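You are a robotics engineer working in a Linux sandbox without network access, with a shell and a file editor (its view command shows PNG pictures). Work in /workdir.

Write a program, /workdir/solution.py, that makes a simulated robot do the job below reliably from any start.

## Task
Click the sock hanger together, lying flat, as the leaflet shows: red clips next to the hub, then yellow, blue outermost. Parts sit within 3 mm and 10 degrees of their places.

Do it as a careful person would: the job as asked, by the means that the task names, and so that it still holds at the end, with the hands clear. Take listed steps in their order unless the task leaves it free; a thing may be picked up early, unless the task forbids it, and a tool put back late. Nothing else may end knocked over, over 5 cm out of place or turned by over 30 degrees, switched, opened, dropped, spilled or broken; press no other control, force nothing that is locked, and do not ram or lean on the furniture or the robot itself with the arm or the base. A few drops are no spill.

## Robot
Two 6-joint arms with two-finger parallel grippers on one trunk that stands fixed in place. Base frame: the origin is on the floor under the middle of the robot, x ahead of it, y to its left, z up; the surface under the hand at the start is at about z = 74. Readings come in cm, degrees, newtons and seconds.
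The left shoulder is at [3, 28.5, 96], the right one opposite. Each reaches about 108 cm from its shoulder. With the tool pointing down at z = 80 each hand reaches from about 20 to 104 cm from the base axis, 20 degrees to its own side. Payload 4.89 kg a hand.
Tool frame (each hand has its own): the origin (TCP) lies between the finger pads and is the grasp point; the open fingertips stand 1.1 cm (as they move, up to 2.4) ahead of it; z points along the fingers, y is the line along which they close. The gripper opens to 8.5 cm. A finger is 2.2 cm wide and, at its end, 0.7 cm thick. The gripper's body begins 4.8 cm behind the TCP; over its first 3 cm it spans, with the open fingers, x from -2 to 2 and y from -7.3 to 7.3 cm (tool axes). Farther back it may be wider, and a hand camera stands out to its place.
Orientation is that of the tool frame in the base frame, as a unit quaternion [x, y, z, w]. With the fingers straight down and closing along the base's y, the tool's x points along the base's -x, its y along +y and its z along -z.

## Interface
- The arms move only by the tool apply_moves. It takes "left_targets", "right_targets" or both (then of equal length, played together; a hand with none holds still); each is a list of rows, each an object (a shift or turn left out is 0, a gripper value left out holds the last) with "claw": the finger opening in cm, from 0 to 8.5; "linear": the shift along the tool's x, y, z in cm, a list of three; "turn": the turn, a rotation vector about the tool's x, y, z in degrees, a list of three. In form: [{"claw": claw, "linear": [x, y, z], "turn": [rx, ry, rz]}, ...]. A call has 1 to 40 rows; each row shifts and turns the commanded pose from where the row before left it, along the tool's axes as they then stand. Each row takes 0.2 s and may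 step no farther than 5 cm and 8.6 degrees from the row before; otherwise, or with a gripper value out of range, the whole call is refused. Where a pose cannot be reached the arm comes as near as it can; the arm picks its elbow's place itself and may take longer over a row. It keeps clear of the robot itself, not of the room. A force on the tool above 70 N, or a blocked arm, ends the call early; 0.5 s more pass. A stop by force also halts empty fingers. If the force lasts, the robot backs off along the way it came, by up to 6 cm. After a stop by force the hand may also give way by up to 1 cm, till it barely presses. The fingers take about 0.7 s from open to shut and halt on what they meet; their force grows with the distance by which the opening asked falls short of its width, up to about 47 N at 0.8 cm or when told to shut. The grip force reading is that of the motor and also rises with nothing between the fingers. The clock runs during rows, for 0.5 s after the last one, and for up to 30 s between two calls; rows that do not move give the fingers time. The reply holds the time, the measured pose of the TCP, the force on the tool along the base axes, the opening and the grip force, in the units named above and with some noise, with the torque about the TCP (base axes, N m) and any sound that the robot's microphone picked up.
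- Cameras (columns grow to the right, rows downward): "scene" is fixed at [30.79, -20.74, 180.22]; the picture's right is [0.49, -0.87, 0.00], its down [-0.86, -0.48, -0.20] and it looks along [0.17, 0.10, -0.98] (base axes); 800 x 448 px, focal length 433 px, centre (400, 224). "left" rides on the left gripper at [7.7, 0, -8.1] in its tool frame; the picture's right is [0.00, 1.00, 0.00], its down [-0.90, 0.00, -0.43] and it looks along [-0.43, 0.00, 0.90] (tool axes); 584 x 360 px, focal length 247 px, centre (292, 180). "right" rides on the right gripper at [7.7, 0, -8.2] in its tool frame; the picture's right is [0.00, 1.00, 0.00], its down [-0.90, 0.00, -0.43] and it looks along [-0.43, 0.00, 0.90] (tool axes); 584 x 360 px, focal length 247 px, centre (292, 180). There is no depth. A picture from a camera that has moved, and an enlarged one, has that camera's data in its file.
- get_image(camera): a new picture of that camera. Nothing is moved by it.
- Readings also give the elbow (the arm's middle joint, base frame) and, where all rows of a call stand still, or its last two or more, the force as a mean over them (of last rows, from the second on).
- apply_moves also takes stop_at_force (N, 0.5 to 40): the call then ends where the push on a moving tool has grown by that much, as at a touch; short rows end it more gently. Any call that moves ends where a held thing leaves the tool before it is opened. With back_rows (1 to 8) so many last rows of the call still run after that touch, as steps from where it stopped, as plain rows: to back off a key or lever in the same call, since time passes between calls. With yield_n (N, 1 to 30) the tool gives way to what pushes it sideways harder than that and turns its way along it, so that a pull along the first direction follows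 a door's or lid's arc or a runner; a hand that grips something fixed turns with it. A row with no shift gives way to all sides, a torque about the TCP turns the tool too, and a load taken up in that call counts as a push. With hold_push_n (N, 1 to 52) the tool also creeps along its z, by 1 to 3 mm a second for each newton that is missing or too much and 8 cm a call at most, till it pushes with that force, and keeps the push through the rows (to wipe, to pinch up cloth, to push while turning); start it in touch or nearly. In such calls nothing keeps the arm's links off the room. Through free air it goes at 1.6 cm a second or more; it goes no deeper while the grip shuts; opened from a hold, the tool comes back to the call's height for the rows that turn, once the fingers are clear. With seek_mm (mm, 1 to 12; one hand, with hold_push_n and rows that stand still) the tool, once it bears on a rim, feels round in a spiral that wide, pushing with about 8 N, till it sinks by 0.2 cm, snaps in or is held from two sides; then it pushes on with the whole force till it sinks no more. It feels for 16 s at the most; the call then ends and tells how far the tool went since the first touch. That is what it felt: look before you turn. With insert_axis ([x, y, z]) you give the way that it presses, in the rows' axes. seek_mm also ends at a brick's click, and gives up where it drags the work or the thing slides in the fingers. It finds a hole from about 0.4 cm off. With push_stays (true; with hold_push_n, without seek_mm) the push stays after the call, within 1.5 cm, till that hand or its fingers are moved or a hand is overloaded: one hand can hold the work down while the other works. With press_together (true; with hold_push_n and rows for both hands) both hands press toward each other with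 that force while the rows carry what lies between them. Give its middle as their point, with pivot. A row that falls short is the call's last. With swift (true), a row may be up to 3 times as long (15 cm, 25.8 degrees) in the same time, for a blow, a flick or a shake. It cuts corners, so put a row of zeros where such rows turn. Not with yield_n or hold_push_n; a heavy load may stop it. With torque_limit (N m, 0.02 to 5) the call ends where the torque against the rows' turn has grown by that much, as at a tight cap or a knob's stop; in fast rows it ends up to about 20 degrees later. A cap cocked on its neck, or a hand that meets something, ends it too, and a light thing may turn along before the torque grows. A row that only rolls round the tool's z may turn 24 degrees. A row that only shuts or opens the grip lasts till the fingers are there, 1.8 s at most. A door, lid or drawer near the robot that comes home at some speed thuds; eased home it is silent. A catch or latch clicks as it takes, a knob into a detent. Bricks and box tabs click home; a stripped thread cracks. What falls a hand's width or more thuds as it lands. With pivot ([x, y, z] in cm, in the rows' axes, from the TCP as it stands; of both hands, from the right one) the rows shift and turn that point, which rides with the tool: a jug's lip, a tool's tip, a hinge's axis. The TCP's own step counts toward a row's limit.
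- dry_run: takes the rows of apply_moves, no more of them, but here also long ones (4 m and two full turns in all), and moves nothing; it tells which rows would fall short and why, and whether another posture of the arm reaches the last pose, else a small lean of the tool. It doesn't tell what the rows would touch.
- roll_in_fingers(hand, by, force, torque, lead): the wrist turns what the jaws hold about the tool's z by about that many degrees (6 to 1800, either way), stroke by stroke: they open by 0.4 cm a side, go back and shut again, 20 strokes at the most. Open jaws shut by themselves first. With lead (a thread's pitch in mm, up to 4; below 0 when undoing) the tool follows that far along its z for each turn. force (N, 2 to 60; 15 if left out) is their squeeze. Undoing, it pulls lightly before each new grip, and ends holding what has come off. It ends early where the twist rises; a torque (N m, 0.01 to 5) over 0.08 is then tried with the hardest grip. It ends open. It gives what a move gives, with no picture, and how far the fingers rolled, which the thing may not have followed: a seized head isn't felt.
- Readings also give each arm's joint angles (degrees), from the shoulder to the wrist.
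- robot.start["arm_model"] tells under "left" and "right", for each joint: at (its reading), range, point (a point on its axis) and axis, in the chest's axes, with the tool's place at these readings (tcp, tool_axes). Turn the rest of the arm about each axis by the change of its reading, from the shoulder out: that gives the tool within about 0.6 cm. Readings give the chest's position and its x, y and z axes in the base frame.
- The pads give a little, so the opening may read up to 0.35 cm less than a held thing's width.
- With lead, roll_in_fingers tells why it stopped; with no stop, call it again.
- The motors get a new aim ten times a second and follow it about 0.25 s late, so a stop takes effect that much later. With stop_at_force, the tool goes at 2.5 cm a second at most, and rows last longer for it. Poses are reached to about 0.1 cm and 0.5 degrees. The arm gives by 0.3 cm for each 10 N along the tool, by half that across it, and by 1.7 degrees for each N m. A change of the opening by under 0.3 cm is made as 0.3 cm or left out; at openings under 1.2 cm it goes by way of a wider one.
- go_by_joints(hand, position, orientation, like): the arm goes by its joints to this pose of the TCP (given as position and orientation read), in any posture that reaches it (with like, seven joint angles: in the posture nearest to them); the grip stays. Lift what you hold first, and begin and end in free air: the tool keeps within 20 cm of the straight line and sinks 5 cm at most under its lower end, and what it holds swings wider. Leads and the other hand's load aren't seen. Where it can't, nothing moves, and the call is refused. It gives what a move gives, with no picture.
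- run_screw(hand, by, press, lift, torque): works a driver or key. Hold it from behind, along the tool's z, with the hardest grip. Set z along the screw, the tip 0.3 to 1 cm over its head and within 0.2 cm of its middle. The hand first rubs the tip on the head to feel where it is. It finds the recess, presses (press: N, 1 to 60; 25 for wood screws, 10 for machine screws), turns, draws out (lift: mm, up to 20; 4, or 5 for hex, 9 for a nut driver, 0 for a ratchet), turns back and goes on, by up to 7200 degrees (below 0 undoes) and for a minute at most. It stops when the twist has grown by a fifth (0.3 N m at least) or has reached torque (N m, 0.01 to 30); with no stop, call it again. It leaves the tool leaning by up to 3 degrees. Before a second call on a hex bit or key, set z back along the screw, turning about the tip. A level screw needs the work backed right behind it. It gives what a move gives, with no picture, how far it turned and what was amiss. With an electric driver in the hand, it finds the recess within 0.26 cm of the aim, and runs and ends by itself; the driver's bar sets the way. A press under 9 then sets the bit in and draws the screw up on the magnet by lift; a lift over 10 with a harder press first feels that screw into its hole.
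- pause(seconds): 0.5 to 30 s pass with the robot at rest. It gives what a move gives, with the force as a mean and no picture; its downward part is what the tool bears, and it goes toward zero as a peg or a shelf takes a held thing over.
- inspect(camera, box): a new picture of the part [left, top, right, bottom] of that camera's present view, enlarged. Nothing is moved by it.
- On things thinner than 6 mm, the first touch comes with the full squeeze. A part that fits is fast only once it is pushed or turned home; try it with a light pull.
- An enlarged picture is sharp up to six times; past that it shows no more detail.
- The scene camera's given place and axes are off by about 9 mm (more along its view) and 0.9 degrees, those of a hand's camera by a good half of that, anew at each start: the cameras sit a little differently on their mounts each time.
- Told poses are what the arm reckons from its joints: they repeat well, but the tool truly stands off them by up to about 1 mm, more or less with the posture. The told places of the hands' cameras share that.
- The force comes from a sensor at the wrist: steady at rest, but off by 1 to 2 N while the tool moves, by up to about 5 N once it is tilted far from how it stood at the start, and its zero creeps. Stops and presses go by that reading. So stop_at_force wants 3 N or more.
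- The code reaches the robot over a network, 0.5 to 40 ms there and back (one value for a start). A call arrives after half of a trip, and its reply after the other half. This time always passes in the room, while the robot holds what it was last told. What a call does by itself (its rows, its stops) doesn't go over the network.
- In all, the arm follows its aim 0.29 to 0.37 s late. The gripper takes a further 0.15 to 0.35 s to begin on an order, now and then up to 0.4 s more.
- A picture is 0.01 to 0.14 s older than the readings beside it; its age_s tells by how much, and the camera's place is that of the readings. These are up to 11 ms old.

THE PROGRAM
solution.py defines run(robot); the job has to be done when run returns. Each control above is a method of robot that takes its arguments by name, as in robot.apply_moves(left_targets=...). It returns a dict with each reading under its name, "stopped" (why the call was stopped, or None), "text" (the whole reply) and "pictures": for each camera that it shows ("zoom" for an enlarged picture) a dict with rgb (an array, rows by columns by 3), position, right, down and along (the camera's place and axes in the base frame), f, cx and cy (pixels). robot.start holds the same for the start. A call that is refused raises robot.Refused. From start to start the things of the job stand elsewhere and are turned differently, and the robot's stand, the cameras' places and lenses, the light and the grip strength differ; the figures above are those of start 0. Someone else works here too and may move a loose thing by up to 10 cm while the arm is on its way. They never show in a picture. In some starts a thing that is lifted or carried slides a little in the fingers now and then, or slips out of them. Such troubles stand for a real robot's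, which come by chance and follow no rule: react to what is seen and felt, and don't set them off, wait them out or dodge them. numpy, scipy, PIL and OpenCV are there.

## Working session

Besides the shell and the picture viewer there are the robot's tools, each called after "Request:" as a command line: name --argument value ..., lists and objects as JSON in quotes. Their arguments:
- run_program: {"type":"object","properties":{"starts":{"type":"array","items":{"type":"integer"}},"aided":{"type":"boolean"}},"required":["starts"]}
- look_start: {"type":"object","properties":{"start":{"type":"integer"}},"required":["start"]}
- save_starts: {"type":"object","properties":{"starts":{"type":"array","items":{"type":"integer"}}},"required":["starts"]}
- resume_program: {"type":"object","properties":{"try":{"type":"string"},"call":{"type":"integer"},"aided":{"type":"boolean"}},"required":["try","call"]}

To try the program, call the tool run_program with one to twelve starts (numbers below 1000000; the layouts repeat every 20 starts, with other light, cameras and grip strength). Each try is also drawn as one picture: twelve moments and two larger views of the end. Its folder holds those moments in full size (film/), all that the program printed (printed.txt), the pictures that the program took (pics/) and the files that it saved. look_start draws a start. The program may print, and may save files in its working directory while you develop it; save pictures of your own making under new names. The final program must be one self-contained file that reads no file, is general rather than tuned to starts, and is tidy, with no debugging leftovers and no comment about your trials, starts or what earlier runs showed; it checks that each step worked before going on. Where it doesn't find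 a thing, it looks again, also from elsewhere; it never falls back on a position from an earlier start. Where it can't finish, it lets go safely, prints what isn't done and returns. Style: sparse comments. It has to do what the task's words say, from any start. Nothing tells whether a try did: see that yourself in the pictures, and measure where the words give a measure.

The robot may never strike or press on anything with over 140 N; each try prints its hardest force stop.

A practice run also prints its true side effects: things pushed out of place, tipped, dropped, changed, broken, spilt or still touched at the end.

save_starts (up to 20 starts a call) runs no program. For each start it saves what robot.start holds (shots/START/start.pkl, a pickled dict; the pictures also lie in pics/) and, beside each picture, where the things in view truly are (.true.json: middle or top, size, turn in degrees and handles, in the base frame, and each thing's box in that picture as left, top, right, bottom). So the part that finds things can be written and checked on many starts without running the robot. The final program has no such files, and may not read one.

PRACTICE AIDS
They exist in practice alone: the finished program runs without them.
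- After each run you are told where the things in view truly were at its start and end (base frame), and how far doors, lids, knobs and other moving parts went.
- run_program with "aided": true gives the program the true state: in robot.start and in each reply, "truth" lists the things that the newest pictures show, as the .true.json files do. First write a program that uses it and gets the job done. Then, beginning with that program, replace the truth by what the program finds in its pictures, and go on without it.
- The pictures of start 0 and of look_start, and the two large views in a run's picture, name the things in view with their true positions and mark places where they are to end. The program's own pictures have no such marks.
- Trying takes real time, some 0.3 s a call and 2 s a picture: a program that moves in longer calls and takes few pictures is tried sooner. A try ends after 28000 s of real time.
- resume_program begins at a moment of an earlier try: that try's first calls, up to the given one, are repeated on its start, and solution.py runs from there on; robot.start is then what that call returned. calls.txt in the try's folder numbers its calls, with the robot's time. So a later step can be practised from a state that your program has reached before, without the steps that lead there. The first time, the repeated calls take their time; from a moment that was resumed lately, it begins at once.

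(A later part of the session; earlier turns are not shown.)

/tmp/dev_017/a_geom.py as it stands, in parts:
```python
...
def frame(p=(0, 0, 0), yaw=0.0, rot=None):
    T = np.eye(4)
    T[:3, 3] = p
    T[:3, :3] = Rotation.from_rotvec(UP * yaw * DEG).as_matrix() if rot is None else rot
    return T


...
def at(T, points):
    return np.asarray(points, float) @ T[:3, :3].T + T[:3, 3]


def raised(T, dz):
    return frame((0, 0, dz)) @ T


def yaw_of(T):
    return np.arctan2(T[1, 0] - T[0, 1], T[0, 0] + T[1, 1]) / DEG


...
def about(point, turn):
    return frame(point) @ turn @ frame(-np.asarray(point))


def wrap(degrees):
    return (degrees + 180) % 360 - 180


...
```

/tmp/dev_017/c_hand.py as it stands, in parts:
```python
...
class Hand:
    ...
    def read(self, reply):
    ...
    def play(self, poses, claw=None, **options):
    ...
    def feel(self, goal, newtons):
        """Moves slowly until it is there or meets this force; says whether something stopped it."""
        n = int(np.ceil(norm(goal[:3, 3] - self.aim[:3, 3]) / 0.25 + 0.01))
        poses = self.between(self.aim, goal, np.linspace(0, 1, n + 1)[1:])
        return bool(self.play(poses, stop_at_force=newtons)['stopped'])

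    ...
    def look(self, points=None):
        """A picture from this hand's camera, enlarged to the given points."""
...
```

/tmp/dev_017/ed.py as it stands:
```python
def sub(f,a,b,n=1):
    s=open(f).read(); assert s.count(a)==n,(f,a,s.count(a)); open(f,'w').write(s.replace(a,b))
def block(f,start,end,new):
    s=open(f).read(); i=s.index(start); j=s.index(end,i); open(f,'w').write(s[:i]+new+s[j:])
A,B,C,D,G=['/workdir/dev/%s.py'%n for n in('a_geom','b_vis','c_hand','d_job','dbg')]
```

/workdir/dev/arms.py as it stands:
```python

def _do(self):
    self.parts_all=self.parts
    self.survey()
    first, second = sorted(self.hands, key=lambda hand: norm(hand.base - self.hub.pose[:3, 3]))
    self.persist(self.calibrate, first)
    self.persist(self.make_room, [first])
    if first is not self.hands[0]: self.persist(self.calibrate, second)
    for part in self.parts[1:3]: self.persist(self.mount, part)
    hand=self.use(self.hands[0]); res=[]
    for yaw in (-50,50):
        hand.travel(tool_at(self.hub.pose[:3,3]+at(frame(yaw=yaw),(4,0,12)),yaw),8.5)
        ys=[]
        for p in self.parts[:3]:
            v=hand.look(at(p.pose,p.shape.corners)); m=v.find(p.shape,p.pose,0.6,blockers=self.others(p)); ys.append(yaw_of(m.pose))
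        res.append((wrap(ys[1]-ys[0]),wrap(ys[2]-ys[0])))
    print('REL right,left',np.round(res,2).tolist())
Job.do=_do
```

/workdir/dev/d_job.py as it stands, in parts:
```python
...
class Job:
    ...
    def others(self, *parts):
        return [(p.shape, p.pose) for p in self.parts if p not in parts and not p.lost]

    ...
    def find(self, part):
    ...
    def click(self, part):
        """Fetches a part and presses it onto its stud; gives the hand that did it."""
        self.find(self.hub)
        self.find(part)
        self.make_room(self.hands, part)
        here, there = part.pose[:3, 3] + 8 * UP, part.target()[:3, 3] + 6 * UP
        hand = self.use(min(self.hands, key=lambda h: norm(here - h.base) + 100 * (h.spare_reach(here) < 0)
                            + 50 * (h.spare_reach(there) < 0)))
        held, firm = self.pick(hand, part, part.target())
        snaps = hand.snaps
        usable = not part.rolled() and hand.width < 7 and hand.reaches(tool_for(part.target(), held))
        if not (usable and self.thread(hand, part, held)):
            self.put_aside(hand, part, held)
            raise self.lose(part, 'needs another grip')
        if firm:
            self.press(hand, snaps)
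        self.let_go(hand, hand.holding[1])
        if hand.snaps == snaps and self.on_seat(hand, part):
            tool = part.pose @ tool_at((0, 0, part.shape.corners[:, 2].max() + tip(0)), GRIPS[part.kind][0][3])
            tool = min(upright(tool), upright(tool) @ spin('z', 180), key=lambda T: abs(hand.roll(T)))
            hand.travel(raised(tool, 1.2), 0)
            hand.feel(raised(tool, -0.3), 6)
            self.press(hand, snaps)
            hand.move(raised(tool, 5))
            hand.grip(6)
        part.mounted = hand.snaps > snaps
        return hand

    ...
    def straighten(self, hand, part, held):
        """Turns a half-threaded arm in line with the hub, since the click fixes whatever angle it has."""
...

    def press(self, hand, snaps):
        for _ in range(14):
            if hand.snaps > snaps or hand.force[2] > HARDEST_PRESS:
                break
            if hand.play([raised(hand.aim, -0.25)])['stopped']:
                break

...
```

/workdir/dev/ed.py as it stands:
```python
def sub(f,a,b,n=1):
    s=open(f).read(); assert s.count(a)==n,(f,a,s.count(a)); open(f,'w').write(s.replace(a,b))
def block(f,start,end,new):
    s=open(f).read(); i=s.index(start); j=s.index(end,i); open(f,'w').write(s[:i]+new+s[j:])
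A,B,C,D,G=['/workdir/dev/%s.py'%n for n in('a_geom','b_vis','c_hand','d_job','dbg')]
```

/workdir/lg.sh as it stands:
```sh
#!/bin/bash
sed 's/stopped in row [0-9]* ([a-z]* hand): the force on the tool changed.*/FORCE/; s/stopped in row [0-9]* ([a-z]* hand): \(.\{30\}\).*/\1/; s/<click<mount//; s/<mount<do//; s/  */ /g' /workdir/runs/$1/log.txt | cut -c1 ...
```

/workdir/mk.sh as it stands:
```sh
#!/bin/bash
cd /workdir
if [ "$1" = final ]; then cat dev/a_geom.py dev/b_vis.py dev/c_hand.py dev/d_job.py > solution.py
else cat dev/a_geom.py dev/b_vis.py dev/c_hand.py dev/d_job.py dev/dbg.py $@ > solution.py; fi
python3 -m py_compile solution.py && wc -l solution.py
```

```bash
cd /workdir && for s in 114 43 4 110; do echo == $s; W=150 ./lg.sh 019_start$s | grep -E "straighten|THREAD|feel<thread|on_seat|REL" | grep -v held | sed 's/<click//; s/<_do//; s/<thread//'; done
```

```text
== 114
 t87 l feel [63.58 3.12 77.3 ] yaw -55 miss [ 0.01 -0.03 0.07] F [0.6 0. 0.6] w 2.2 
 ov028 straighten hub score 0.90 n 232 moved [-0.01 -0.01 0.01 | -0.1 0.1 0.0] at [61.53 5.9 73.93] yaw -55.0 tilt 0.2
 t89 l feel [63.58 3.13 77. ] yaw -55 miss [ 0.01 -0.02 0.47] F [-0.1 -0.4 1.4] w 2.2 FORCE
 THREAD True above seat [0.01 -0.00 0.17 | 0.3 -0.1 -0.0]
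 ov029 on_seat right arm score 0.95 n 185 moved [0.05 0.12 -0.04 | -0.4 -0.1 -0.1] at [62.87 4.21 73.88] yaw -55.1 tilt 0.4
 ov030 on_seat hub score 0.86 n 206 moved [0.04 0.13 0.01 | 0.0 0.1 0.2] at [61.67 5.94 73.92] yaw -54.8 tilt 0.1
 t120 l feel [59.76 8.76 77.31] yaw -55 miss [-0.01 -0.02 -0.03] F [-0.2 0.5 -0.1] w 2.2 
 ov037 straighten hub score 0.94 n 47 moved [0.03 -0.02 0.00 | -0.0 0.0 -0.1] at [61.67 5.89 73.92] yaw -54.9 tilt 0.0
 t122 l straighten [59.76 8.77 77.3 ] yaw -55 miss [-0.02 -0.01 -0.04] F [ 0.3 0.7 -0.5] w 2.2 
 ov039 straighten hub score 0.98 n 43 moved [-0.01 0.02 -0.00 | -0.0 0.1 -0.2] at [61.68 5.94 73.92] yaw -54.9 tilt 0.1
 t123 l feel [59.78 8.75 77.06] yaw -55 miss [-0. -0.03 0.42] F [0.1 0.1 0.9] w 2.2 FORCE
 THREAD True above seat [0.02 -0.03 0.12 | -0.1 -0.5 -0.6]
 ov040 on_seat left arm score 0.96 n 216 moved [0.00 0.06 -0.00 | -0.1 0.3 -0.6] at [60.51 7.67 73.91] yaw -55.4 tilt 0.3
 ov041 on_seat hub score 0.91 n 90 moved [0.00 0.05 -0.00 | -0.1 0.0 -0.2] at [61.71 5.95 73.92] yaw -55.0 tilt 0.1
>>> REL right,left [[-0.31, -0.41], [-0.37, -0.42]]
== 43
 t85 l feel [53.65 5.44 77.44] yaw -94 miss [0.08 0.02 0.06] F [-0.1 -0.5 -0.3] w 2.21 
 ov028 straighten hub score 0.92 n 234 moved [-0.03 -0.02 0.02 | 0.0 -0.0 -0.1] at [53.9 8.84 73.98] yaw -95.1 tilt 0.0
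 t86 l straighten [53.64 5.44 77.43] yaw -95 miss [0.07 0.02 0.05] F [ 0.4 -0.3 0. ] w 2.21 
 ov030 straighten hub score 0.90 n 233 moved [-0.07 -0.02 0.01 | -0.0 -0.0 -0.0] at [53.91 8.89 73.97] yaw -95.0 tilt 0.0
 t87 l straighten [53.64 5.44 77.43] yaw -95 miss [0.07 0.02 0.05] F [ 0.2 -0.5 0.3] w 2.21 
 ov032 straighten hub score 0.92 n 233 moved [-0.07 -0.02 0.01 | -0.0 -0.0 -0.0] at [53.91 8.88 73.97] yaw -95.0 tilt 0.0
 t88 l straighten [53.64 5.44 77.42] yaw -94 miss [0.06 0.02 0.04] F [ 0.1 -0.7 0. ] w 2.21 
 t90 l feel [53.65 5.44 77.09] yaw -94 miss [0.07 0.02 0.41] F [ 0.3 -0.1 0.8] w 2.21 FORCE
 THREAD True above seat [-0.05 0.08 0.11 | -0.2 -0.0 0.2]
 ov033 on_seat right arm score 0.94 n 211 moved [-0.04 -0.04 0.02 | -0.3 -0.2 0.4] at [53.71 6.77 73.98] yaw -94.6 tilt 0.4
 ov034 on_seat hub score 0.88 n 203 moved [-0.06 -0.02 0.01 | -0.1 -0.0 -0.3] at [53.91 8.87 73.96] yaw -95.3 tilt 0.1
 t119 l feel [54.12 12.3 77.29] yaw -96 miss [-0.05 0.04 -0.03] F [-0.2 -0.7 0. ] w 2.21 
 ov041 straighten hub score 1.00 n 46 moved [0.00 -0.11 0.00 | -0.0 -0.2 0.9] at [53.82 8.86 73.96] yaw -94.4 tilt 0.2
 t120 l straighten [54.12 12.3 77.27] yaw -95 miss [-0.03 0.04 -0.05] F [ 0.1 -0.6 0. ] w 2.21 
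 ov043 straighten hub score 1.00 n 37 moved [-0.03 -0.12 0.00 | 0.0 -0.1 0.8] at [53.81 8.89 73.96] yaw -94.5 tilt 0.1
 t122 l feel [54.15 12.24 77.08] yaw -95 miss [ 0. -0.02 0.46] F [-0.5 0.1 1.8] w 2.21 FORCE
 THREAD True above seat [-0.02 -0.01 0.15 | -0.2 0.5 0.9]
 ov044 on_seat left arm score 0.95 n 197 moved [-0.06 -0.14 0.02 | -0.0 -0.1 0.7] at [53.99 11.01 73.97] yaw -94.6 tilt 0.1
 ov045 on_seat hub score 0.94 n 89 moved [-0.06 -0.12 0.00 | -0.0 -0.0 0.7] at [53.82 8.92 73.96] yaw -94.6 tilt 0.0
>>> REL right,left [[0.68, 0.03], [0.71, -0.06]]
== 4
 t75 l feel [63.85 2.88 77.47] yaw -87 miss [ 0.02 -0.01 0.06] F [-0.1 0. 0. ] w 2.21 
 ov025 straighten hub score 0.90 n 232 moved [-0.05 0.08 -0.00 | -0.0 0.1 0.3] at [63.74 6.41 73.95] yaw -86.4 tilt 0.1
 t77 l straighten [63.85 2.88 77.49] yaw -87 miss [ 0.01 -0.01 0.08] F [ 0. -0.1 -0.1] w 2.21 
 ov027 straighten hub score 0.88 n 232 moved [-0.05 0.09 -0.00 | -0.0 0.1 0.3] at [63.74 6.41 73.95] yaw -86.5 tilt 0.1
 t78 l straighten [63.85 2.88 77.47] yaw -86 miss [-0. -0.01 0.06] F [ 0. -0.1 -0.2] w 2.21 
 ov029 straighten hub score 0.89 n 233 moved [-0.05 0.07 -0.01 | -0.0 0.1 0.3] at [63.72 6.41 73.94] yaw -86.5 tilt 0.1
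 t79 l feel [63.85 2.87 77.13] yaw -86 miss [-0. -0.02 0.42] F [-0.2 0.1 1.2] w 2.21 FORCE
 THREAD True above seat [0.02 0.01 0.12 | -0.1 -0.1 0.5]
 ov030 on_seat right arm score 0.97 n 190 moved [-0.11 0.12 -0.10 | -0.3 -0.4 0.4] at [63.89 4.38 73.85] yaw -86.4 tilt 0.5
 ov031 on_seat hub score 0.86 n 205 moved [-0.16 0.10 -0.01 | 0.0 0.1 0.6] at [63.75 6.52 73.95] yaw -86.2 tilt 0.2
 t106 l feel [63.6 9.92 77.73] yaw -86 miss [ 0.11 -0.02 0.42] F [-0.2 0.2 0.8] w 2.21 FORCE
 t108 l feel [63.53 9.94 77.68] yaw -86 miss [-0.07 0.02 1.07] F [ 0. 0.5 -0.2] w 2.21 FORCE
 t114 l feel [63.47 9.76 77.27] yaw -86 miss [-0.01 -0.04 -0.04] F [-0.2 0.3 0. ] w 2.21 
 ov040 straighten hub score 1.00 n 51 moved [-0.00 0.10 0.00 | 0.0 0.0 -0.8] at [63.82 6.5 73.96] yaw -87.0 tilt 0.0
 t116 l straighten [63.54 9.77 77.27] yaw -87 miss [ 0.04 -0.03 -0.04] F [-0.4 0.3 -0.2] w 2.21 
 ov042 straighten hub score 1.00 n 47 moved [-0.01 0.09 0.00 | 0.0 0.0 -0.8] at [63.81 6.5 73.96] yaw -87.0 tilt 0.0
 t117 l straighten [63.55 9.76 77.25] yaw -87 miss [ 0.06 -0.04 -0.06] F [-0.2 0.2 -0.2] w 2.21 
 ov044 straighten hub score 0.98 n 47 moved [0.02 0.07 0.00 | 0.0 -0.0 -0.7] at [63.79 6.48 73.96] yaw -86.9 tilt 0.0
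 t118 l feel [63.52 9.75 77.03] yaw -87 miss [ 0.03 -0.05 0.42] F [-0.3 0.6 1.6] w 2.21 FORCE
 THREAD True above seat [0.15 0.02 0.11 | -0.2 0.7 -0.8]
 ov045 on_seat left arm score 0.95 n 218 moved [0.02 0.11 0.01 | -0.1 0.2 -0.8] at [63.69 8.57 73.96] yaw -87.0 tilt 0.2
 ov046 on_seat hub score 0.89 n 66 moved [0.02 0.09 0.00 | -0.0 -0.0 -0.7] at [63.81 6.48 73.96] yaw -86.9 tilt 0.0
>>> REL right,left [[-0.27, 0.01], [-0.32, -0.01]]
== 110
 t69 l feel [60.53 8.05 77.46] yaw -90 miss [-0.04 -0.01 0.03] F [0. 0.1 0.3] w 2.21 
 ov026 straighten hub score 0.89 n 235 moved [-0.03 -0.04 0.00 | -0.1 0.0 0.2] at [60.49 11.41 74. ] yaw -89.3 tilt 0.1
 t70 l straighten [60.52 8.05 77.46] yaw -90 miss [-0.06 -0.01 0.03] F [-0.1 0.1 0. ] w 2.21 
 ov028 straighten hub score 0.91 n 235 moved [-0.03 -0.04 0.00 | -0.1 0.1 0.1] at [60.49 11.42 74. ] yaw -89.3 tilt 0.1
 t72 l straighten [60.58 8.01 77.43] yaw -89 miss [-0. -0.05 0. ] F [ 0.2 0.6 -0.5] w 2.21 
 ov030 straighten hub score 0.91 n 232 moved [0.01 -0.00 -0.00 | -0.1 0.0 0.5] at [60.53 11.38 74. ] yaw -89.0 tilt 0.1
 t73 l feel [60.62 7.98 77.15] yaw -89 miss [ 0.04 -0.08 0.42] F [-0.3 0.4 1.7] w 2.21 FORCE
 THREAD True above seat [0.07 0.02 0.13 | -0.1 0.3 0.6]
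 ov031 on_seat right arm score 0.98 n 174 moved [0.10 0.12 -0.08 | -0.5 -0.3 0.4] at [60.67 9.19 73.92] yaw -89.0 tilt 0.6
 ov032 on_seat hub score 0.82 n 208 moved [0.05 0.08 0.01 | -0.0 -0.0 1.4] at [60.61 11.34 74. ] yaw -88.1 tilt 0.0
 t103 l feel [60.58 14.73 77.45] yaw -88 miss [0.05 0.03 0.02] F [-0.1 0. 0.5] w 2.21 
 ov039 straighten hub score 0.98 n 41 moved [0.01 0.06 0.00 | 0.0 -0.2 -0.8] at [60.68 11.34 74. ] yaw -88.9 tilt 0.2
 t104 l straighten [60.58 14.73 77.45] yaw -89 miss [0.04 0.03 0.02] F [0.2 0.4 0.3] w 2.21 
 ov041 straighten hub score 1.00 n 46 moved [0.00 0.04 0.00 | 0.0 -0.2 -0.8] at [60.66 11.34 74. ] yaw -88.8 tilt 0.2
 t105 l feel [60.59 14.7 77.14] yaw -89 miss [0.05 0. 0.41] F [0.5 0.2 0.9] w 2.21 FORCE
 THREAD True above seat [-0.02 0.06 0.11 | 0.0 0.0 -0.6]
 ov042 on_seat left arm score 0.91 n 198 moved [-0.07 0.11 -0.00 | 0.1 0.1 -0.8] at [60.65 13.51 73.99] yaw -88.8 tilt 0.1
 ov043 on_seat hub score 0.83 n 87 moved [-0.08 0.06 0.00 | -0.0 0.0 -1.4] at [60.67 11.42 74. ] yaw -89.4 tilt 0.0
>>> REL right,left [[-0.95, 0.6], [-0.96, 0.52]]
```

```bash
cd /workdir && W=200 ./lg.sh 019_start114 | grep -n "" | sed -n '/ov037/,$p' | cut -c1-200 | head -50; grep -n "stopped" runs/019_start114/log.txt | cut -c1-330
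```

```text
91: ov037 straighten hub score 0.94 n 47 moved [0.03 -0.02 0.00 | -0.0 0.0 -0.1] at [61.67 5.89 73.92] yaw -54.9 tilt 0.0
92: t122 l straighten<thread<click [59.76 8.77 77.3 ] yaw -55 miss [-0.02 -0.01 -0.04] F [ 0.3 0.7 -0.5] w 2.2 
93: ov038 straighten held left arm score 0.87 n 128 moved [0.01 -0.00 0.00 | 0.0 -0.0 0.2]
94: ov039 straighten hub score 0.98 n 43 moved [-0.01 0.02 -0.00 | -0.0 0.1 -0.2] at [61.68 5.94 73.92] yaw -54.9 tilt 0.1
95: t123 l feel<thread<click [59.78 8.75 77.06] yaw -55 miss [-0. -0.03 0.42] F [0.1 0.1 0.9] w 2.2 FORCE
96: THREAD True above seat [0.02 -0.03 0.12 | -0.1 -0.5 -0.6]
97: t124 l press [59.78 8.74 77.05] yaw -55 miss [ 0. -0.01 0.24] F [-1. 0.4 4.7] w 2.2 
98: t125 l press [59.79 8.75 77.04] yaw -55 miss [0.01 0. 0.48] F [-1.8 -0.5 11.3] w 2.2 
99: t126 l press [59.81 8.73 77.03] yaw -55 miss [ 0.03 -0.02 0.72] F [-3.6 1.5 17. ] w 2.2 
100: t127 l press [59.8 8.74 76.92] yaw -55 miss [ 0.02 -0.01 0.86] F [-5.3 1. 23. ] w 2.2 ['heard: snap']
101: t128 l let_go [59.8 8.74 76.92] yaw -55 miss [0. 0. 0.] F [0. 0.2 0.4] w 3.21 
102: t131 l move<let_go<click [59.77 8.81 82.07] yaw -55 miss [-0.03 0.07 -0.85] F [ 0.2 0.6 -0.2] w 3.21 
103: ov040 on_seat left arm score 0.96 n 216 moved [0.00 0.06 -0.00 | -0.1 0.3 -0.6] at [60.51 7.67 73.91] yaw -55.4 tilt 0.3
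104: ov041 on_seat hub score 0.91 n 90 moved [0.00 0.05 -0.00 | -0.1 0.0 -0.2] at [61.71 5.95 73.92] yaw -55.0 tilt 0.1
105: CHECK left arm True
106:MOUNTED left arm real 188
107: t133 l move<travel<_do [64.28 2.86 85.85] yaw -50 miss [ 0. -0.02 -0.07] F [-0.1 0.3 -0.3] w 8.53 
108: ov042 _do hub score 0.86 n 214 moved [0.01 0.05 0.00 | -0.1 0.1 0.1] at [61.75 5.97 73.92] yaw -54.9 tilt 0.1
109: ov043 _do right arm score 0.89 n 357 moved [-0.00 0.05 -0.00 | 0.0 0.2 -0.2] at [62.95 4.26 73.91] yaw -55.3 tilt 0.2
110: ov044 _do left arm score 0.94 n 188 moved [0.01 0.04 0.01 | -0.1 0.1 -0.3] at [60.54 7.68 73.92] yaw -55.4 tilt 0.1
111: t138 l move<travel<_do [64.27 9.06 85.86] yaw 50 miss [-0.01 0.05 -0.06] F [ 0.6 -0.1 -0.5] w 8.53 
112: ov045 _do hub score 0.93 n 207 moved [0.03 0.07 0.01 | -0.1 -0.0 0.1] at [61.78 5.96 73.92] yaw -54.9 tilt 0.1
113: ov046 _do right arm score 0.85 n 312 moved [0.02 0.06 0.00 | -0.1 -0.1 -0.3] at [62.97 4.24 73.92] yaw -55.3 tilt 0.2
114: ov047 _do left arm score 0.94 n 309 moved [0.03 0.07 0.00 | -0.1 0.0 -0.3] at [60.57 7.68 73.92] yaw -55.4 tilt 0.1
115:>>> REL right,left [[-0.31, -0.41], [-0.37, -0.42]]
116: t144 l move<travel<park [ 44.93 50.06 105.85] yaw 0 miss [-0.07 0.06 -0.07] F [1. 0. 0.2] w 8.53 
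117:>>> Not clicked on: hook, cover, red clip of the right arm, red clip of the left arm, yellow clip of the right arm, yellow clip of the left arm, blue clip of the right arm, blue clip of the left a
33:    t48 l feel<calibrate<_do [54.54  5.96 76.32] yaw -0 miss [ 0.04 -0.04  1.92] F [0.2 0.3 0.7] w 0.0 stopped in row 11 (left hand): the force on the tool changed by as much as was asked; the commanded pose now lies on the row's line, as far along as the tool got ["stopped in row 11 (left hand): the force on the tool changed
43:    t64 l feel<put_down<make_room [61.53  5.93 76.51] yaw 35 miss [-0.   -0.04  1.54] F [-0.3 -0.9  0.9] w 5.4 stopped in row 5 (left hand): the force on the tool changed by as much as was asked; the commanded pose now lies on the row's line, as far along as the tool got ["stopped in row 5 (left hand): the force on the tool c
61:    t89 l feel<thread<click [63.58  3.13 77.  ] yaw -55 miss [ 0.01 -0.02  0.47] F [-0.1 -0.4  1.4] w 2.2 stopped in row 3 (left hand): the force on the tool changed by as much as was asked; the commanded pose now lies on the row's line, as far along as the tool got ["stopped in row 3 (left hand): the force on the tool change
71:    t97 l press<click<mount [63.73  3.15 76.83] yaw -55 miss [0.15 0.02 2.08] F [-0.2 -0.4  5. ] w 2.2 stopped in row 1 (left hand): the force on the tool passed its limit at 70 N (the readings are from after the stop); the commanded pose is now the measured one ['stopped in row 1 (left hand): the force on the tool passed its
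95:    t123 l feel<thread<click [59.78  8.75 77.06] yaw -55 miss [-0.   -0.03  0.42] F [0.1 0.1 0.9] w 2.2 stopped in row 3 (left hand): the force on the tool changed by as much as was asked; the commanded pose now lies on the row's line, as far along as the tool got ["stopped in row 3 (left hand): the force on the tool changed 
```

```bash
cd /workdir && W=200 ./lg.sh 019_start4 | sed -n '/MOUNTED right/,/MOUNTED left/p' | cut -c1-170; diff /tmp/dev_017/d_job.py dev/d_job.py
```

```text
MOUNTED right arm real 120
 t91 l move<travel<pick [71.79 46.14 83.24] yaw -2 miss [ 0.03 0.04 -0.16] F [-0.2 -0.1 0.2] w 3.6 
 ov032 measure left arm score 0.94 n 326 moved [-0.10 0.18 -0.01 | 0.0 0.1 -0.0] at [72.97 46.24 74.45] yaw -1.7 tilt 0.1
 ov033 measure left arm score 0.78 n 329 moved [0.16 0.16 0.01 | -0.2 0.1 0.1] at [73.22 46.21 73.97] yaw -1.7 tilt 0.2
 t93 l move<pick<click [71.66 46.27 79.21] yaw -2 miss [-0.01 -0.01 -0.14] F [0.3 0. 0.7] w 3.6 
 t96 l feel<pick<click [71.67 46.26 77.36] yaw -2 miss [ 0. -0.02 -0.09] F [-0.3 0.1 0.3] w 3.6 
 t97 l grip<pick<click [71.66 46.26 77.37] yaw -2 miss [-0.01 -0.02 -0.08] F [-0.3 0.2 1.2] w 2.21 
 ov034 pick held left arm score 0.94 n 186 moved [0.02 0.01 0.00 | -0.1 0.0 -0.2]
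 t102 l move<carry<thread [59.31 7.08 80. ] yaw -86 miss [ 0.03 -0.08 -0.11] F [-0.1 0.9 -0.2] w 2.21 
 ov035 thread held left arm score 0.95 n 187 moved [0.00 0.00 -0.00 | 0.0 -0.0 -0.0]
 ov036 thread hub score 0.90 n 200 moved [0.02 -0.02 -0.00 | -0.1 0.1 0.0] at [63.73 6.51 73.95] yaw -86.1 tilt 0.1
 t104 l move<thread<click [63.52 9.96 80. ] yaw -86 miss [ 0.04 0.02 -0.07] F [-0.5 0.1 -0.5] w 2.21 
 t106 l feel<thread<click [63.6 9.92 77.73] yaw -86 miss [ 0.11 -0.02 0.42] F [-0.2 0.2 0.8] w 2.21 FORCE
 t108 l feel<thread<click [63.53 9.94 77.68] yaw -86 miss [-0.07 0.02 1.07] F [ 0. 0.5 -0.2] w 2.21 FORCE
 t110 l move<carry<thread [59.26 7.1 80.15] yaw -86 miss [-0. -0.03 0.04] F [ 0.3 0.4 -0.1] w 2.21 
 ov037 thread held left arm score 0.96 n 187 moved [0.00 0.00 -0.00 | 0.0 -0.0 0.1]
 ov038 thread hub score 0.93 n 206 moved [0.02 -0.02 -0.01 | -0.1 0.1 -0.1] at [63.72 6.49 73.95] yaw -86.2 tilt 0.1
 t112 l move<thread<click [63.48 9.82 80.19] yaw -86 miss [0.01 0.03 0.07] F [-0.2 0.2 -0.6] w 2.21 
 t114 l feel<thread<click [63.47 9.76 77.27] yaw -86 miss [-0.01 -0.04 -0.04] F [-0.2 0.3 0. ] w 2.21 
 ov039 straighten held left arm score 0.89 n 112 moved [0.00 -0.01 0.00 | 0.0 -0.0 0.3]
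 ov040 straighten hub score 1.00 n 51 moved [-0.00 0.10 0.00 | 0.0 0.0 -0.8] at [63.82 6.5 73.96] yaw -87.0 tilt 0.0
 t116 l straighten<thread<click [63.54 9.77 77.27] yaw -87 miss [ 0.04 -0.03 -0.04] F [-0.4 0.3 -0.2] w 2.21 
 ov041 straighten held left arm score 0.88 n 112 moved [0.00 -0.00 0.00 | 0.0 -0.0 0.0]
 ov042 straighten hub score 1.00 n 47 moved [-0.01 0.09 0.00 | 0.0 0.0 -0.8] at [63.81 6.5 73.96] yaw -87.0 tilt 0.0
 t117 l straighten<thread<click [63.55 9.76 77.25] yaw -87 miss [ 0.06 -0.04 -0.06] F [-0.2 0.2 -0.2] w 2.21 
 ov043 straighten held left arm score 0.85 n 113 moved [0.00 -0.00 0.00 | 0.0 -0.0 0.3]
 ov044 straighten hub score 0.98 n 47 moved [0.02 0.07 0.00 | 0.0 -0.0 -0.7] at [63.79 6.48 73.96] yaw -86.9 tilt 0.0
 t118 l feel<thread<click [63.52 9.75 77.03] yaw -87 miss [ 0.03 -0.05 0.42] F [-0.3 0.6 1.6] w 2.21 FORCE
 THREAD True above seat [0.15 0.02 0.11 | -0.2 0.7 -0.8]
 t119 l press [63.51 9.79 77.02] yaw -87 miss [-0.01 0.04 0.24] F [-0.1 -0.1 4.7] w 2.21 
 t120 l press [63.55 9.77 77.01] yaw -87 miss [0.03 0.02 0.48] F [-1.9 1.3 11.5] w 2.21 
 t121 l press [63.56 9.78 77. ] yaw -87 miss [0.04 0.03 0.72] F [-2.9 0.7 15.9] w 2.21 
 t122 l press [63.54 9.8 76.89] yaw -87 miss [0.02 0.05 0.86] F [-5.3 1.1 20.2] w 2.21 ['heard: snap']
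 t123 l let_go [63.53 9.81 76.9 ] yaw -87 miss [-0.01 0.01 0.01] F [-0.1 0.1 0.2] w 3.19 
 t125 l move<let_go<click [63.52 9.8 82.03] yaw -87 miss [-0.02 0. -0.86] F [-0.1 0.3 -0.4] w 3.19 
 ov045 on_seat left arm score 0.95 n 218 moved [0.02 0.11 0.01 | -0.1 0.2 -0.8] at [63.69 8.57 73.96] yaw -87.0 tilt 0.2
 ov046 on_seat hub score 0.89 n 66 moved [0.02 0.09 0.00 | -0.0 -0.0 -0.7] at [63.81 6.48 73.96] yaw -86.9 tilt 0.0
 CHECK left arm True
MOUNTED left arm real 181
6c6
< HARDEST_PRESS = 58
---
> HARDEST_PRESS = 52
535a536,537
>             if 'arm' in part.kind and not hand.feel(raised(hand.aim, tool[2, 3] + 0.4 - hand.aim[2, 3]), 6):
>                 self.straighten(hand, part, held)
541a544,555
>     def straighten(self, hand, part, held):
>         """Turns a half-threaded arm in line with the hub, since the click fixes whatever angle it has."""
>         hub = self.hub
>         for _ in range(3):
>             view = hand.look(at(hub.pose, hub.shape.corners))
>             mine = view.find_held(part.shape, held)
>             match = view.find(hub.shape, hub.pose, 0.4, blockers=self.others(part, hub) + [(part.shape, mine.pose)])
>             off = wrap(yaw_of(match.pose) - yaw_of(mine.pose))
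>             if min(mine.score, match.score) < 0.7 or not 0.2 < abs(off) < 5:
>                 return
>             hand.play([about(mine.pose[:3, 3], frame(yaw=off)) @ hand.aim] * 2)
> 
544c558
<             if hand.snaps > snaps or hand.force[2] > HARDEST_PRESS - 6:
---
>             if hand.snaps > snaps or hand.force[2] > HARDEST_PRESS:
```

```bash
cd /workdir && sed -n 55,80p runs/019_start114/log.txt | cut -c1-150; sed -n 71p runs/019_start114/log.txt | cut -c1-900; echo; W=150 ./lg.sh 018_start114 | grep -c press
```

```text
  ov025 thread held right arm score 0.91 n 192 moved [0.00 0.01 -0.00 | 0.0 -0.0 -0.2]
  ov026 thread hub score 0.81 n 266 moved [-0.04 -0.03 0.00 | 0.1 0.0 0.0] at [61.54  5.9  73.92] yaw -55.0 tilt 0.1
    t84 l move<thread<click [63.54  3.13 80.01] yaw -55 miss [-0.05 -0.02 -0.01] F [ 0.4 -0.1 -0.2] w 2.2  
    t87 l feel<thread<click [63.58  3.12 77.3 ] yaw -55 miss [ 0.01 -0.03  0.07] F [0.6 0.  0.6] w 2.2  
  ov027 straighten held right arm score 0.78 n 124 moved [-0.00 -0.00 0.00 | 0.0 -0.0 0.2]
  ov028 straighten hub score 0.90 n 232 moved [-0.01 -0.01 0.01 | -0.1 0.1 0.0] at [61.53  5.9  73.93] yaw -55.0 tilt 0.2
    t89 l feel<thread<click [63.58  3.13 77.  ] yaw -55 miss [ 0.01 -0.02  0.47] F [-0.1 -0.4  1.4] w 2.2 stopped in row 3 (left hand): the force on t
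  THREAD True above seat [0.01 -0.00 0.17 | 0.3 -0.1 -0.0]
    t90 l press<click<mount [63.59  3.12 76.98] yaw -55 miss [ 0.01 -0.01  0.23] F [ 0.1 -0.3  4.9] w 2.2  
    t91 l press<click<mount [63.6   3.11 76.96] yaw -55 miss [ 0.02 -0.02  0.46] F [-1.1  0.5 11.8] w 2.2  
    t92 l press<click<mount [63.62  3.1  76.92] yaw -55 miss [ 0.04 -0.03  0.67] F [-1.1 -0.8 16.4] w 2.2  
    t92 l press<click<mount [63.62  3.1  76.92] yaw -55 miss [ 0.04 -0.03  0.92] F [-0.1 -0.4 19.9] w 2.2  
    t93 l press<click<mount [63.63  3.08 76.91] yaw -55 miss [ 0.05 -0.05  1.16] F [-1.6  1.  26.5] w 2.2  
    t94 l press<click<mount [63.61  3.08 76.81] yaw -55 miss [ 0.03 -0.05  1.31] F [-4.   2.  31.4] w 2.2  
    t95 l press<click<mount [63.64  3.11 76.82] yaw -55 miss [ 0.06 -0.02  1.57] F [-3.7  3.1 34.7] w 2.2  
    t96 l press<click<mount [63.64  3.13 76.81] yaw -55 miss [0.06 0.   1.81] F [-7.5  4.  40.2] w 2.2  
    t97 l press<click<mount [63.73  3.15 76.83] yaw -55 miss [0.15 0.02 2.08] F [-0.2 -0.4  5. ] w 2.2 stopped in row 1 (left hand): the force on the 
    t99 l let_go<click<mount [63.71  3.17 76.83] yaw -55 miss [-0.02  0.02  0.  ] F [-0.1 -0.4 -0.1] w 3.21  ['heard: snap']
    t101 l move<let_go<click [63.69  3.12 82.72] yaw -55 miss [-0.04 -0.03 -0.11] F [ 0.1 -0.4 -0.6] w 3.21  
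  ov029 on_seat right arm score 0.95 n 185 moved [0.05 0.12 -0.04 | -0.4 -0.1 -0.1] at [62.87  4.21 73.88] yaw -55.1 tilt 0.4
  ov030 on_seat hub score 0.86 n 206 moved [0.04 0.13 0.01 | 0.0 0.1 0.2] at [61.67  5.94 73.92] yaw -54.8 tilt 0.1
  CHECK right arm True
MOUNTED right arm real 144
    t105 l move<travel<pick [61.96 40.26 82.93] yaw -6 miss [-0.01 -0.03 -0.09] F [-0.2 -0.6 -0.2] w 3.6  
  ov031 measure left arm score 0.95 n 293 moved [-0.18 -0.12 -0.00 | -0.1 0.2 -0.3] at [63.07 40.05 74.42] yaw -6.2 tilt 0.3
  ov032 measure left arm score 0.76 n 296 moved [0.12 -0.13 0.01 | -0.1 -0.1 0.0] at [63.36 40.01 73.92] yaw -5.9 tilt 0.1
    t97 l press<click<mount [63.73  3.15 76.83] yaw -55 miss [0.15 0.02 2.08] F [-0.2 -0.4  5. ] w 2.2 stopped in row 1 (left hand): the force on the tool passed its limit at 70 N (the readings are from after the stop); the commanded pose is now the measured one ['stopped in row 1 (left hand): the force on the tool passed its limit at 70 N (the readings are from after the stop); the commanded pose is now the measured one']

10
```

```bash
cd /workdir && python3 - <<'EOF'
exec(open('/workdir/dev/ed.py').read())
sub(D,'''            if 'arm' in part.kind and not hand.feel(raised(hand.aim, tool[2, 3] + 0.4 - hand.aim[2, 3]), 6):
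                self.straighten(hand, part, held)
''','')
sub(D,'''        if firm:
            self.press(hand, snaps)
''','''        if 'arm' in part.kind:
            self.straighten(hand, part, held)
        if firm:
            self.press(hand, snaps)
''')
block(D,'    def straighten(','    def press(','''    def straighten(self, hand, part, held):
        """Eases a threaded arm and turns it in line with the hub, since the click fixes whatever angle it has."""
        hub, snaps = self.hub, hand.snaps
        for _ in range(4):
            view = hand.look(at(hub.pose, hub.shape.corners))
            mine = view.tool @ held
            match = view.find(hub.shape, hub.pose, 0.4, blockers=self.others(part, hub) + [(part.shape, mine)])
            off = wrap(yaw_of(match.pose) - yaw_of(mine))
            if hand.snaps > snaps or match.score < 0.7 or not 0.35 < abs(off) < 5:
                return
            eased = raised(hand.aim, 0.4)
            hand.play([eased] * 2 + [about(mine[:3, 3], frame(yaw=off)) @ eased] * 2)
            hand.feel(raised(hand.aim, -0.9), 6)

''')
EOF
./mk.sh dev/arms.py
```

```text
1320 solution.py
```

Request:
run_program --starts '[110,114,43,4,116,135]'

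```text
start 110: the program ran to its end; ended at 129 s after 89 calls; force stops 0; side effects: none; picture: runs/020_start110/film.png
truly, at the start (base frame, cm): hanger hub middle [60.4, 11.4, 75.0], turned -89.0 degrees; left hanger arm middle [60.0, 50.8, 75.2], turned -9.0 degrees; right hanger arm middle [58.8, 45.5, 75.2], turned -9.0 degrees; hanger hook middle [63.9, 38.8, 75.2], turned -99.0 degrees; hub cover middle [50.6, 41.0, 75.0], turned -99.0 degrees; red sock clip middle [64.2, -12.5, 75.1], turned -94.0 degrees; yellow sock clip middle [50.5, -22.0, 75.1], turned -94.0 degrees; blue sock clip middle [50.9, -16.9, 75.1], turned -94.0 degrees; red sock clip middle [63.5, -22.9, 75.1], turned -94.0 degrees; yellow sock clip middle [51.2, -11.7, 75.1], turned -94.0 degrees; blue sock clip middle [63.8, -17.7, 75.1], turned -94.0 degrees; grey arm tray middle [58.9, 44.9, 74.5], turned -99.0 degrees; grey clip tray middle [56.1, -17.2, 74.5], turned -94.0 degrees; sock hanger leaflet middle [87.4, 14.5, 87.3], turned -92.0 degrees
truly, at the end (base frame, cm): hanger hub middle [60.6, 11.4, 75.1], turned -89.0 degrees; left hanger arm middle [60.1, 20.8, 74.7], turned -88.0 degrees; right hanger arm middle [60.6, 2.0, 74.7], turned -89.0 degrees; hanger hook middle [63.9, 38.8, 75.2], turned -99.0 degrees; hub cover middle [50.6, 41.0, 75.0], turned -99.0 degrees; red sock clip middle [64.2, -12.5, 75.1], turned -94.0 degrees; yellow sock clip middle [50.5, -22.0, 75.1], turned -94.0 degrees; blue sock clip middle [50.9, -16.9, 75.1], turned -94.0 degrees; red sock clip middle [63.5, -22.9, 75.1], turned -94.0 degrees; yellow sock clip middle [51.2, -11.7, 75.1], turned -94.0 degrees; blue sock clip middle [63.8, -17.7, 75.1], turned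 -94.0 degrees; grey arm tray middle [58.9, 44.9, 74.5], turned -99.0 degrees
REL right,left [[0.14, 0.33], [0.15, 0.27]]
Not clicked on: hook, cover, red clip of the right arm, red clip of the left arm, yellow clip of the right arm, yellow clip of the left arm, blue clip of the right arm, blue clip of the left arm

start 114: the program ran to its end; ended at 153 s after 106 calls; force stops 0; side effects: none; picture: runs/020_start114/film.png
truly, at the start (base frame, cm): hanger hub middle [61.7, 6.0, 75.0], turned -82.0 degrees; left hanger arm middle [55.8, 40.7, 75.2], turned -6.0 degrees; right hanger arm middle [54.9, 35.3, 75.2], turned -6.0 degrees; hanger hook middle [60.4, 28.9, 75.2], turned -96.0 degrees; hub cover middle [47.0, 30.4, 75.0], turned -96.0 degrees; red sock clip middle [66.3, -22.3, 75.1], turned -85.0 degrees; yellow sock clip middle [54.3, -33.8, 75.1], turned -85.0 degrees; blue sock clip middle [53.8, -28.7, 75.1], turned -85.0 degrees; red sock clip middle [67.2, -32.7, 75.1], turned -85.0 degrees; yellow sock clip middle [53.3, -23.5, 75.1], turned -85.0 degrees; blue sock clip middle [66.7, -27.5, 75.1], turned -85.0 degrees; grey clip tray middle [59.1, -28.2, 74.5], turned -85.0 degrees; grey arm tray middle [55.0, 34.8, 74.5], turned -96.0 degrees; sock hanger leaflet middle [89.0, -0.8, 87.3], turned -91.0 degrees
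truly, at the end (base frame, cm): hanger hub middle [61.8, 6.0, 75.1], turned -55.0 degrees; left hanger arm middle [56.2, 13.6, 74.7], turned -55.0 degrees; right hanger arm middle [66.9, -1.9, 74.7], turned -55.0 degrees; hanger hook middle [60.4, 28.9, 75.2], turned -96.0 degrees; hub cover middle [47.0, 30.4, 75.0], turned -96.0 degrees; red sock clip middle [66.3, -22.3, 75.1], turned -85.0 degrees; yellow sock clip middle [54.3, -33.8, 75.1], turned -85.0 degrees; blue sock clip middle [53.8, -28.7, 75.1], turned -85.0 degrees; red sock clip middle [67.2, -32.7, 75.1], turned -85.0 degrees; yellow sock clip middle [53.3, -23.5, 75.1], turned -85.0 degrees; blue sock clip middle [66.7, -27.5, 75.1], turned -85.0 degrees; grey arm tray middle [55.0, 34.8, 74.5], turned -96.0 degrees; grey clip tray middle [59.1, -28.2, 74.5], turned -85.0 degrees
REL right,left [[0.17, 0.26], [0.09, 0.23]]
Not clicked on: hook, cover, red clip of the right arm, red clip of the left arm, yellow clip of the right arm, yellow clip of the left arm, blue clip of the right arm, blue clip of the left arm

start 43: the program ran to its end; ended at 163 s after 110 calls; force stops 0; side effects: none; picture: runs/020_start43/film.png
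truly, at the start (base frame, cm): hanger hub middle [56.1, 5.8, 75.0], turned -95.0 degrees; left hanger arm middle [51.7, 46.0, 75.2], turned 0.0 degrees; right hanger arm middle [51.3, 40.6, 75.2], turned 0.0 degrees; hanger hook middle [57.4, 34.7, 75.2], turned -90.0 degrees; hub cover middle [44.0, 34.8, 75.0], turned -90.0 degrees; red sock clip middle [59.2, -17.3, 75.1], turned -91.0 degrees; yellow sock clip middle [46.1, -27.4, 75.1], turned -91.0 degrees; blue sock clip middle [46.1, -22.2, 75.1], turned -91.0 degrees; red sock clip middle [59.0, -27.7, 75.1], turned -91.0 degrees; yellow sock clip middle [46.2, -17.0, 75.1], turned -91.0 degrees; blue sock clip middle [59.1, -22.5, 75.1], turned -91.0 degrees; grey clip tray middle [51.4, -22.3, 74.5], turned -91.0 degrees; grey arm tray middle [51.5, 40.0, 74.5], turned -90.0 degrees; sock hanger leaflet middle [82.7, 3.5, 87.3], turned -91.0 degrees
truly, at the end (base frame, cm): hanger hub middle [54.0, 8.8, 75.1], turned -95.0 degrees; left hanger arm middle [54.6, 18.2, 74.7], turned -95.0 degrees; right hanger arm middle [52.9, -0.5, 74.7], turned -95.0 degrees; hanger hook middle [57.4, 34.7, 75.2], turned -90.0 degrees; hub cover middle [44.0, 34.8, 75.0], turned -90.0 degrees; red sock clip middle [59.2, -17.3, 75.1], turned -91.0 degrees; yellow sock clip middle [46.1, -27.4, 75.1], turned -91.0 degrees; blue sock clip middle [46.1, -22.2, 75.1], turned -91.0 degrees; red sock clip middle [59.0, -27.7, 75.1], turned -91.0 degrees; yellow sock clip middle [46.2, -17.0, 75.1], turned -91.0 degrees; blue sock clip middle [59.1, -22.5, 75.1], turned -91.0 degrees; grey arm tray middle [51.5, 40.0, 74.5], turned -90.0 degrees; grey clip tray middle [51.4, -22.3, 74.5], turned -91.0 degrees
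Trying again: the left arm slipped out
REL right,left [[0.06, 0.02], [0.05, -0.08]]
Not clicked on: hook, cover, red clip of the right arm, red clip of the left arm, yellow clip of the right arm, yellow clip of the left arm, blue clip of the right arm, blue clip of the left arm

start 4: the program ran to its end; ended at 139 s after 94 calls; force stops 0; side effects: none; picture: runs/020_start4/film.png
truly, at the start (base frame, cm): hanger hub middle [63.5, 6.3, 75.0], turned -87.0 degrees; left hanger arm middle [65.5, 46.2, 75.2], turned -2.0 degrees; right hanger arm middle [65.0, 40.8, 75.2], turned -2.0 degrees; hanger hook middle [71.0, 34.8, 75.2], turned -92.0 degrees; hub cover middle [57.5, 35.2, 75.0], turned -92.0 degrees; red sock clip middle [69.7, -17.9, 75.1], turned -92.0 degrees; yellow sock clip middle [56.3, -27.7, 75.1], turned -92.0 degrees; blue sock clip middle [56.5, -22.5, 75.1], turned -92.0 degrees; red sock clip middle [69.3, -28.3, 75.1], turned -92.0 degrees; yellow sock clip middle [56.8, -17.3, 75.1], turned -92.0 degrees; blue sock clip middle [69.5, -23.1, 75.1], turned -92.0 degrees; grey arm tray middle [65.2, 40.2, 74.5], turned -92.0 degrees; grey clip tray middle [61.8, -22.7, 74.5], turned -92.0 degrees; sock hanger leaflet middle [93.6, 2.3, 87.3], turned -74.0 degrees
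truly, at the end (base frame, cm): hanger hub middle [63.7, 6.4, 75.1], turned -87.0 degrees; left hanger arm middle [63.0, 15.8, 74.7], turned -87.0 degrees; right hanger arm middle [64.0, -3.0, 74.7], turned -87.0 degrees; hanger hook middle [71.0, 34.8, 75.2], turned -92.0 degrees; hub cover middle [57.5, 35.2, 75.0], turned -92.0 degrees; red sock clip middle [69.7, -17.9, 75.1], turned -92.0 degrees; yellow sock clip middle [56.3, -27.7, 75.1], turned -92.0 degrees; blue sock clip middle [56.5, -22.5, 75.1], turned -92.0 degrees; red sock clip middle [69.3, -28.3, 75.1], turned -92.0 degrees; yellow sock clip middle [56.8, -17.3, 75.1], turned -92.0 degrees; blue sock clip middle [69.5, -23.1, 75.1], turned -92.0 degrees; grey arm tray middle [65.2, 40.2, 74.5], turned -92.0 degrees
REL right,left [[0.19, 0.19], [0.1, 0.19]]
Not clicked on: hook, cover, red clip of the right arm, red clip of the left arm, yellow clip of the right arm, yellow clip of the left arm, blue clip of the right arm, blue clip of the left arm

start 116: the program ran to its end; ended at 187 s after 117 calls; force stops 0; side effects: none; picture: runs/020_start116/film.png
truly, at the start (base frame, cm): hanger hub middle [72.6, 9.2, 75.0], turned -113.0 degrees; left hanger arm middle [67.2, 46.2, 75.2], turned 2.0 degrees; right hanger arm middle [66.9, 40.8, 75.2], turned 2.0 degrees; hanger hook middle [73.2, 35.2, 75.2], turned -88.0 degrees; hub cover middle [59.8, 34.9, 75.0], turned -88.0 degrees; red sock clip middle [74.3, -18.7, 75.1], turned -89.0 degrees; yellow sock clip middle [61.4, -29.3, 75.1], turned -89.0 degrees; blue sock clip middle [61.3, -24.1, 75.1], turned -89.0 degrees; red sock clip middle [74.4, -29.1, 75.1], turned -89.0 degrees; yellow sock clip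 middle [61.3, -18.9, 75.1], turned -89.0 degrees; blue sock clip middle [74.3, -23.9, 75.1], turned -89.0 degrees; grey clip tray middle [66.6, -24.0, 74.5], turned -89.0 degrees; grey arm tray middle [67.1, 40.3, 74.5], turned -88.0 degrees; sock hanger leaflet middle [94.5, 3.0, 87.3], turned -91.0 degrees
truly, at the end (base frame, cm): hanger hub middle [67.6, 9.1, 75.1], turned -70.0 degrees; left hanger arm middle [64.1, 17.8, 74.7], turned -70.0 degrees; right hanger arm middle [70.5, 0.1, 74.7], turned -70.0 degrees; hanger hook middle [73.2, 35.2, 75.2], turned -88.0 degrees; hub cover middle [59.8, 34.9, 75.0], turned -88.0 degrees; red sock clip middle [74.3, -18.7, 75.1], turned -89.0 degrees; yellow sock clip middle [61.4, -29.3, 75.1], turned -89.0 degrees; blue sock clip middle [61.3, -24.1, 75.1], turned -89.0 degrees; red sock clip middle [74.4, -29.1, 75.1], turned -89.0 degrees; yellow sock clip middle [61.3, -18.9, 75.1], turned -89.0 degrees; blue sock clip middle [74.3, -23.9, 75.1], turned -89.0 degrees; grey arm tray middle [67.1, 40.3, 74.5], turned -88.0 degrees
REL right,left [[0.04, 0.39], [-0.05, 0.31]]
Not clicked on: hook, cover, red clip of the right arm, red clip of the left arm, yellow clip of the right arm, yellow clip of the left arm, blue clip of the right arm, blue clip of the left arm

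start 135: the program ran to its end; ended at 176 s after 110 calls; force stops 0; side effects: none; picture: runs/020_start135/film.png
truly, at the start (base frame, cm): hanger hub middle [47.1, -0.5, 75.0], turned -83.0 degrees; left hanger arm middle [45.8, 36.3, 75.2], turned 2.0 degrees; right hanger arm middle [45.6, 30.9, 75.2], turned 2.0 degrees; hanger hook middle [51.9, 25.2, 75.2], turned -88.0 degrees; hub cover middle [38.4, 24.9, 75.0], turned -88.0 degrees; red sock clip middle [55.7, -26.3, 75.1], turned -86.0 degrees; yellow sock clip middle [43.5, -37.6, 75.1], turned -86.0 degrees; blue sock clip middle [43.1, -32.4, 75.1], turned -86.0 degrees; red sock clip middle [56.5, -36.6, 75.1], turned -86.0 degrees; yellow sock clip middle [42.7, -27.2, 75.1], turned -86.0 degrees; blue sock clip middle [56.1, -31.4, 75.1], turned -86.0 degrees; grey clip tray middle [48.4, -32.0, 74.5], turned -86.0 degrees; grey arm tray middle [45.8, 30.3, 74.5], turned -88.0 degrees; sock hanger leaflet middle [77.7, -9.2, 87.3], turned -84.0 degrees
truly, at the end (base frame, cm): hanger hub middle [47.3, -0.5, 75.1], turned -83.0 degrees; left hanger arm middle [45.9, 8.8, 74.7], turned -83.0 degrees; right hanger arm middle [48.1, -9.9, 74.7], turned -83.0 degrees; hanger hook middle [51.9, 25.2, 75.2], turned -88.0 degrees; hub cover middle [38.4, 24.9, 75.0], turned -88.0 degrees; red sock clip middle [55.7, -26.3, 75.1], turned -86.0 degrees; yellow sock clip middle [43.5, -37.6, 75.1], turned -86.0 degrees; blue sock clip middle [43.1, -32.4, 75.1], turned -86.0 degrees; red sock clip middle [56.5, -36.6, 75.1], turned -86.0 degrees; yellow sock clip middle [42.7, -27.2, 75.1], turned -86.0 degrees; blue sock clip middle [56.1, -31.4, 75.1], turned -86.0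 degrees; grey clip tray middle [48.4, -32.0, 74.5], turned -86.0 degrees; grey arm tray middle [45.8, 30.3, 74.5], turned -88.0 degrees
Trying again: the right arm is not where it was
REL right,left [[-0.21, 0.02], [-0.15, 0.05]]
Not clicked on: hook, cover, red clip of the right arm, red clip of the left arm, yellow clip of the right arm, yellow clip of the left arm, blue clip of the right arm, blue clip of the left arm
```

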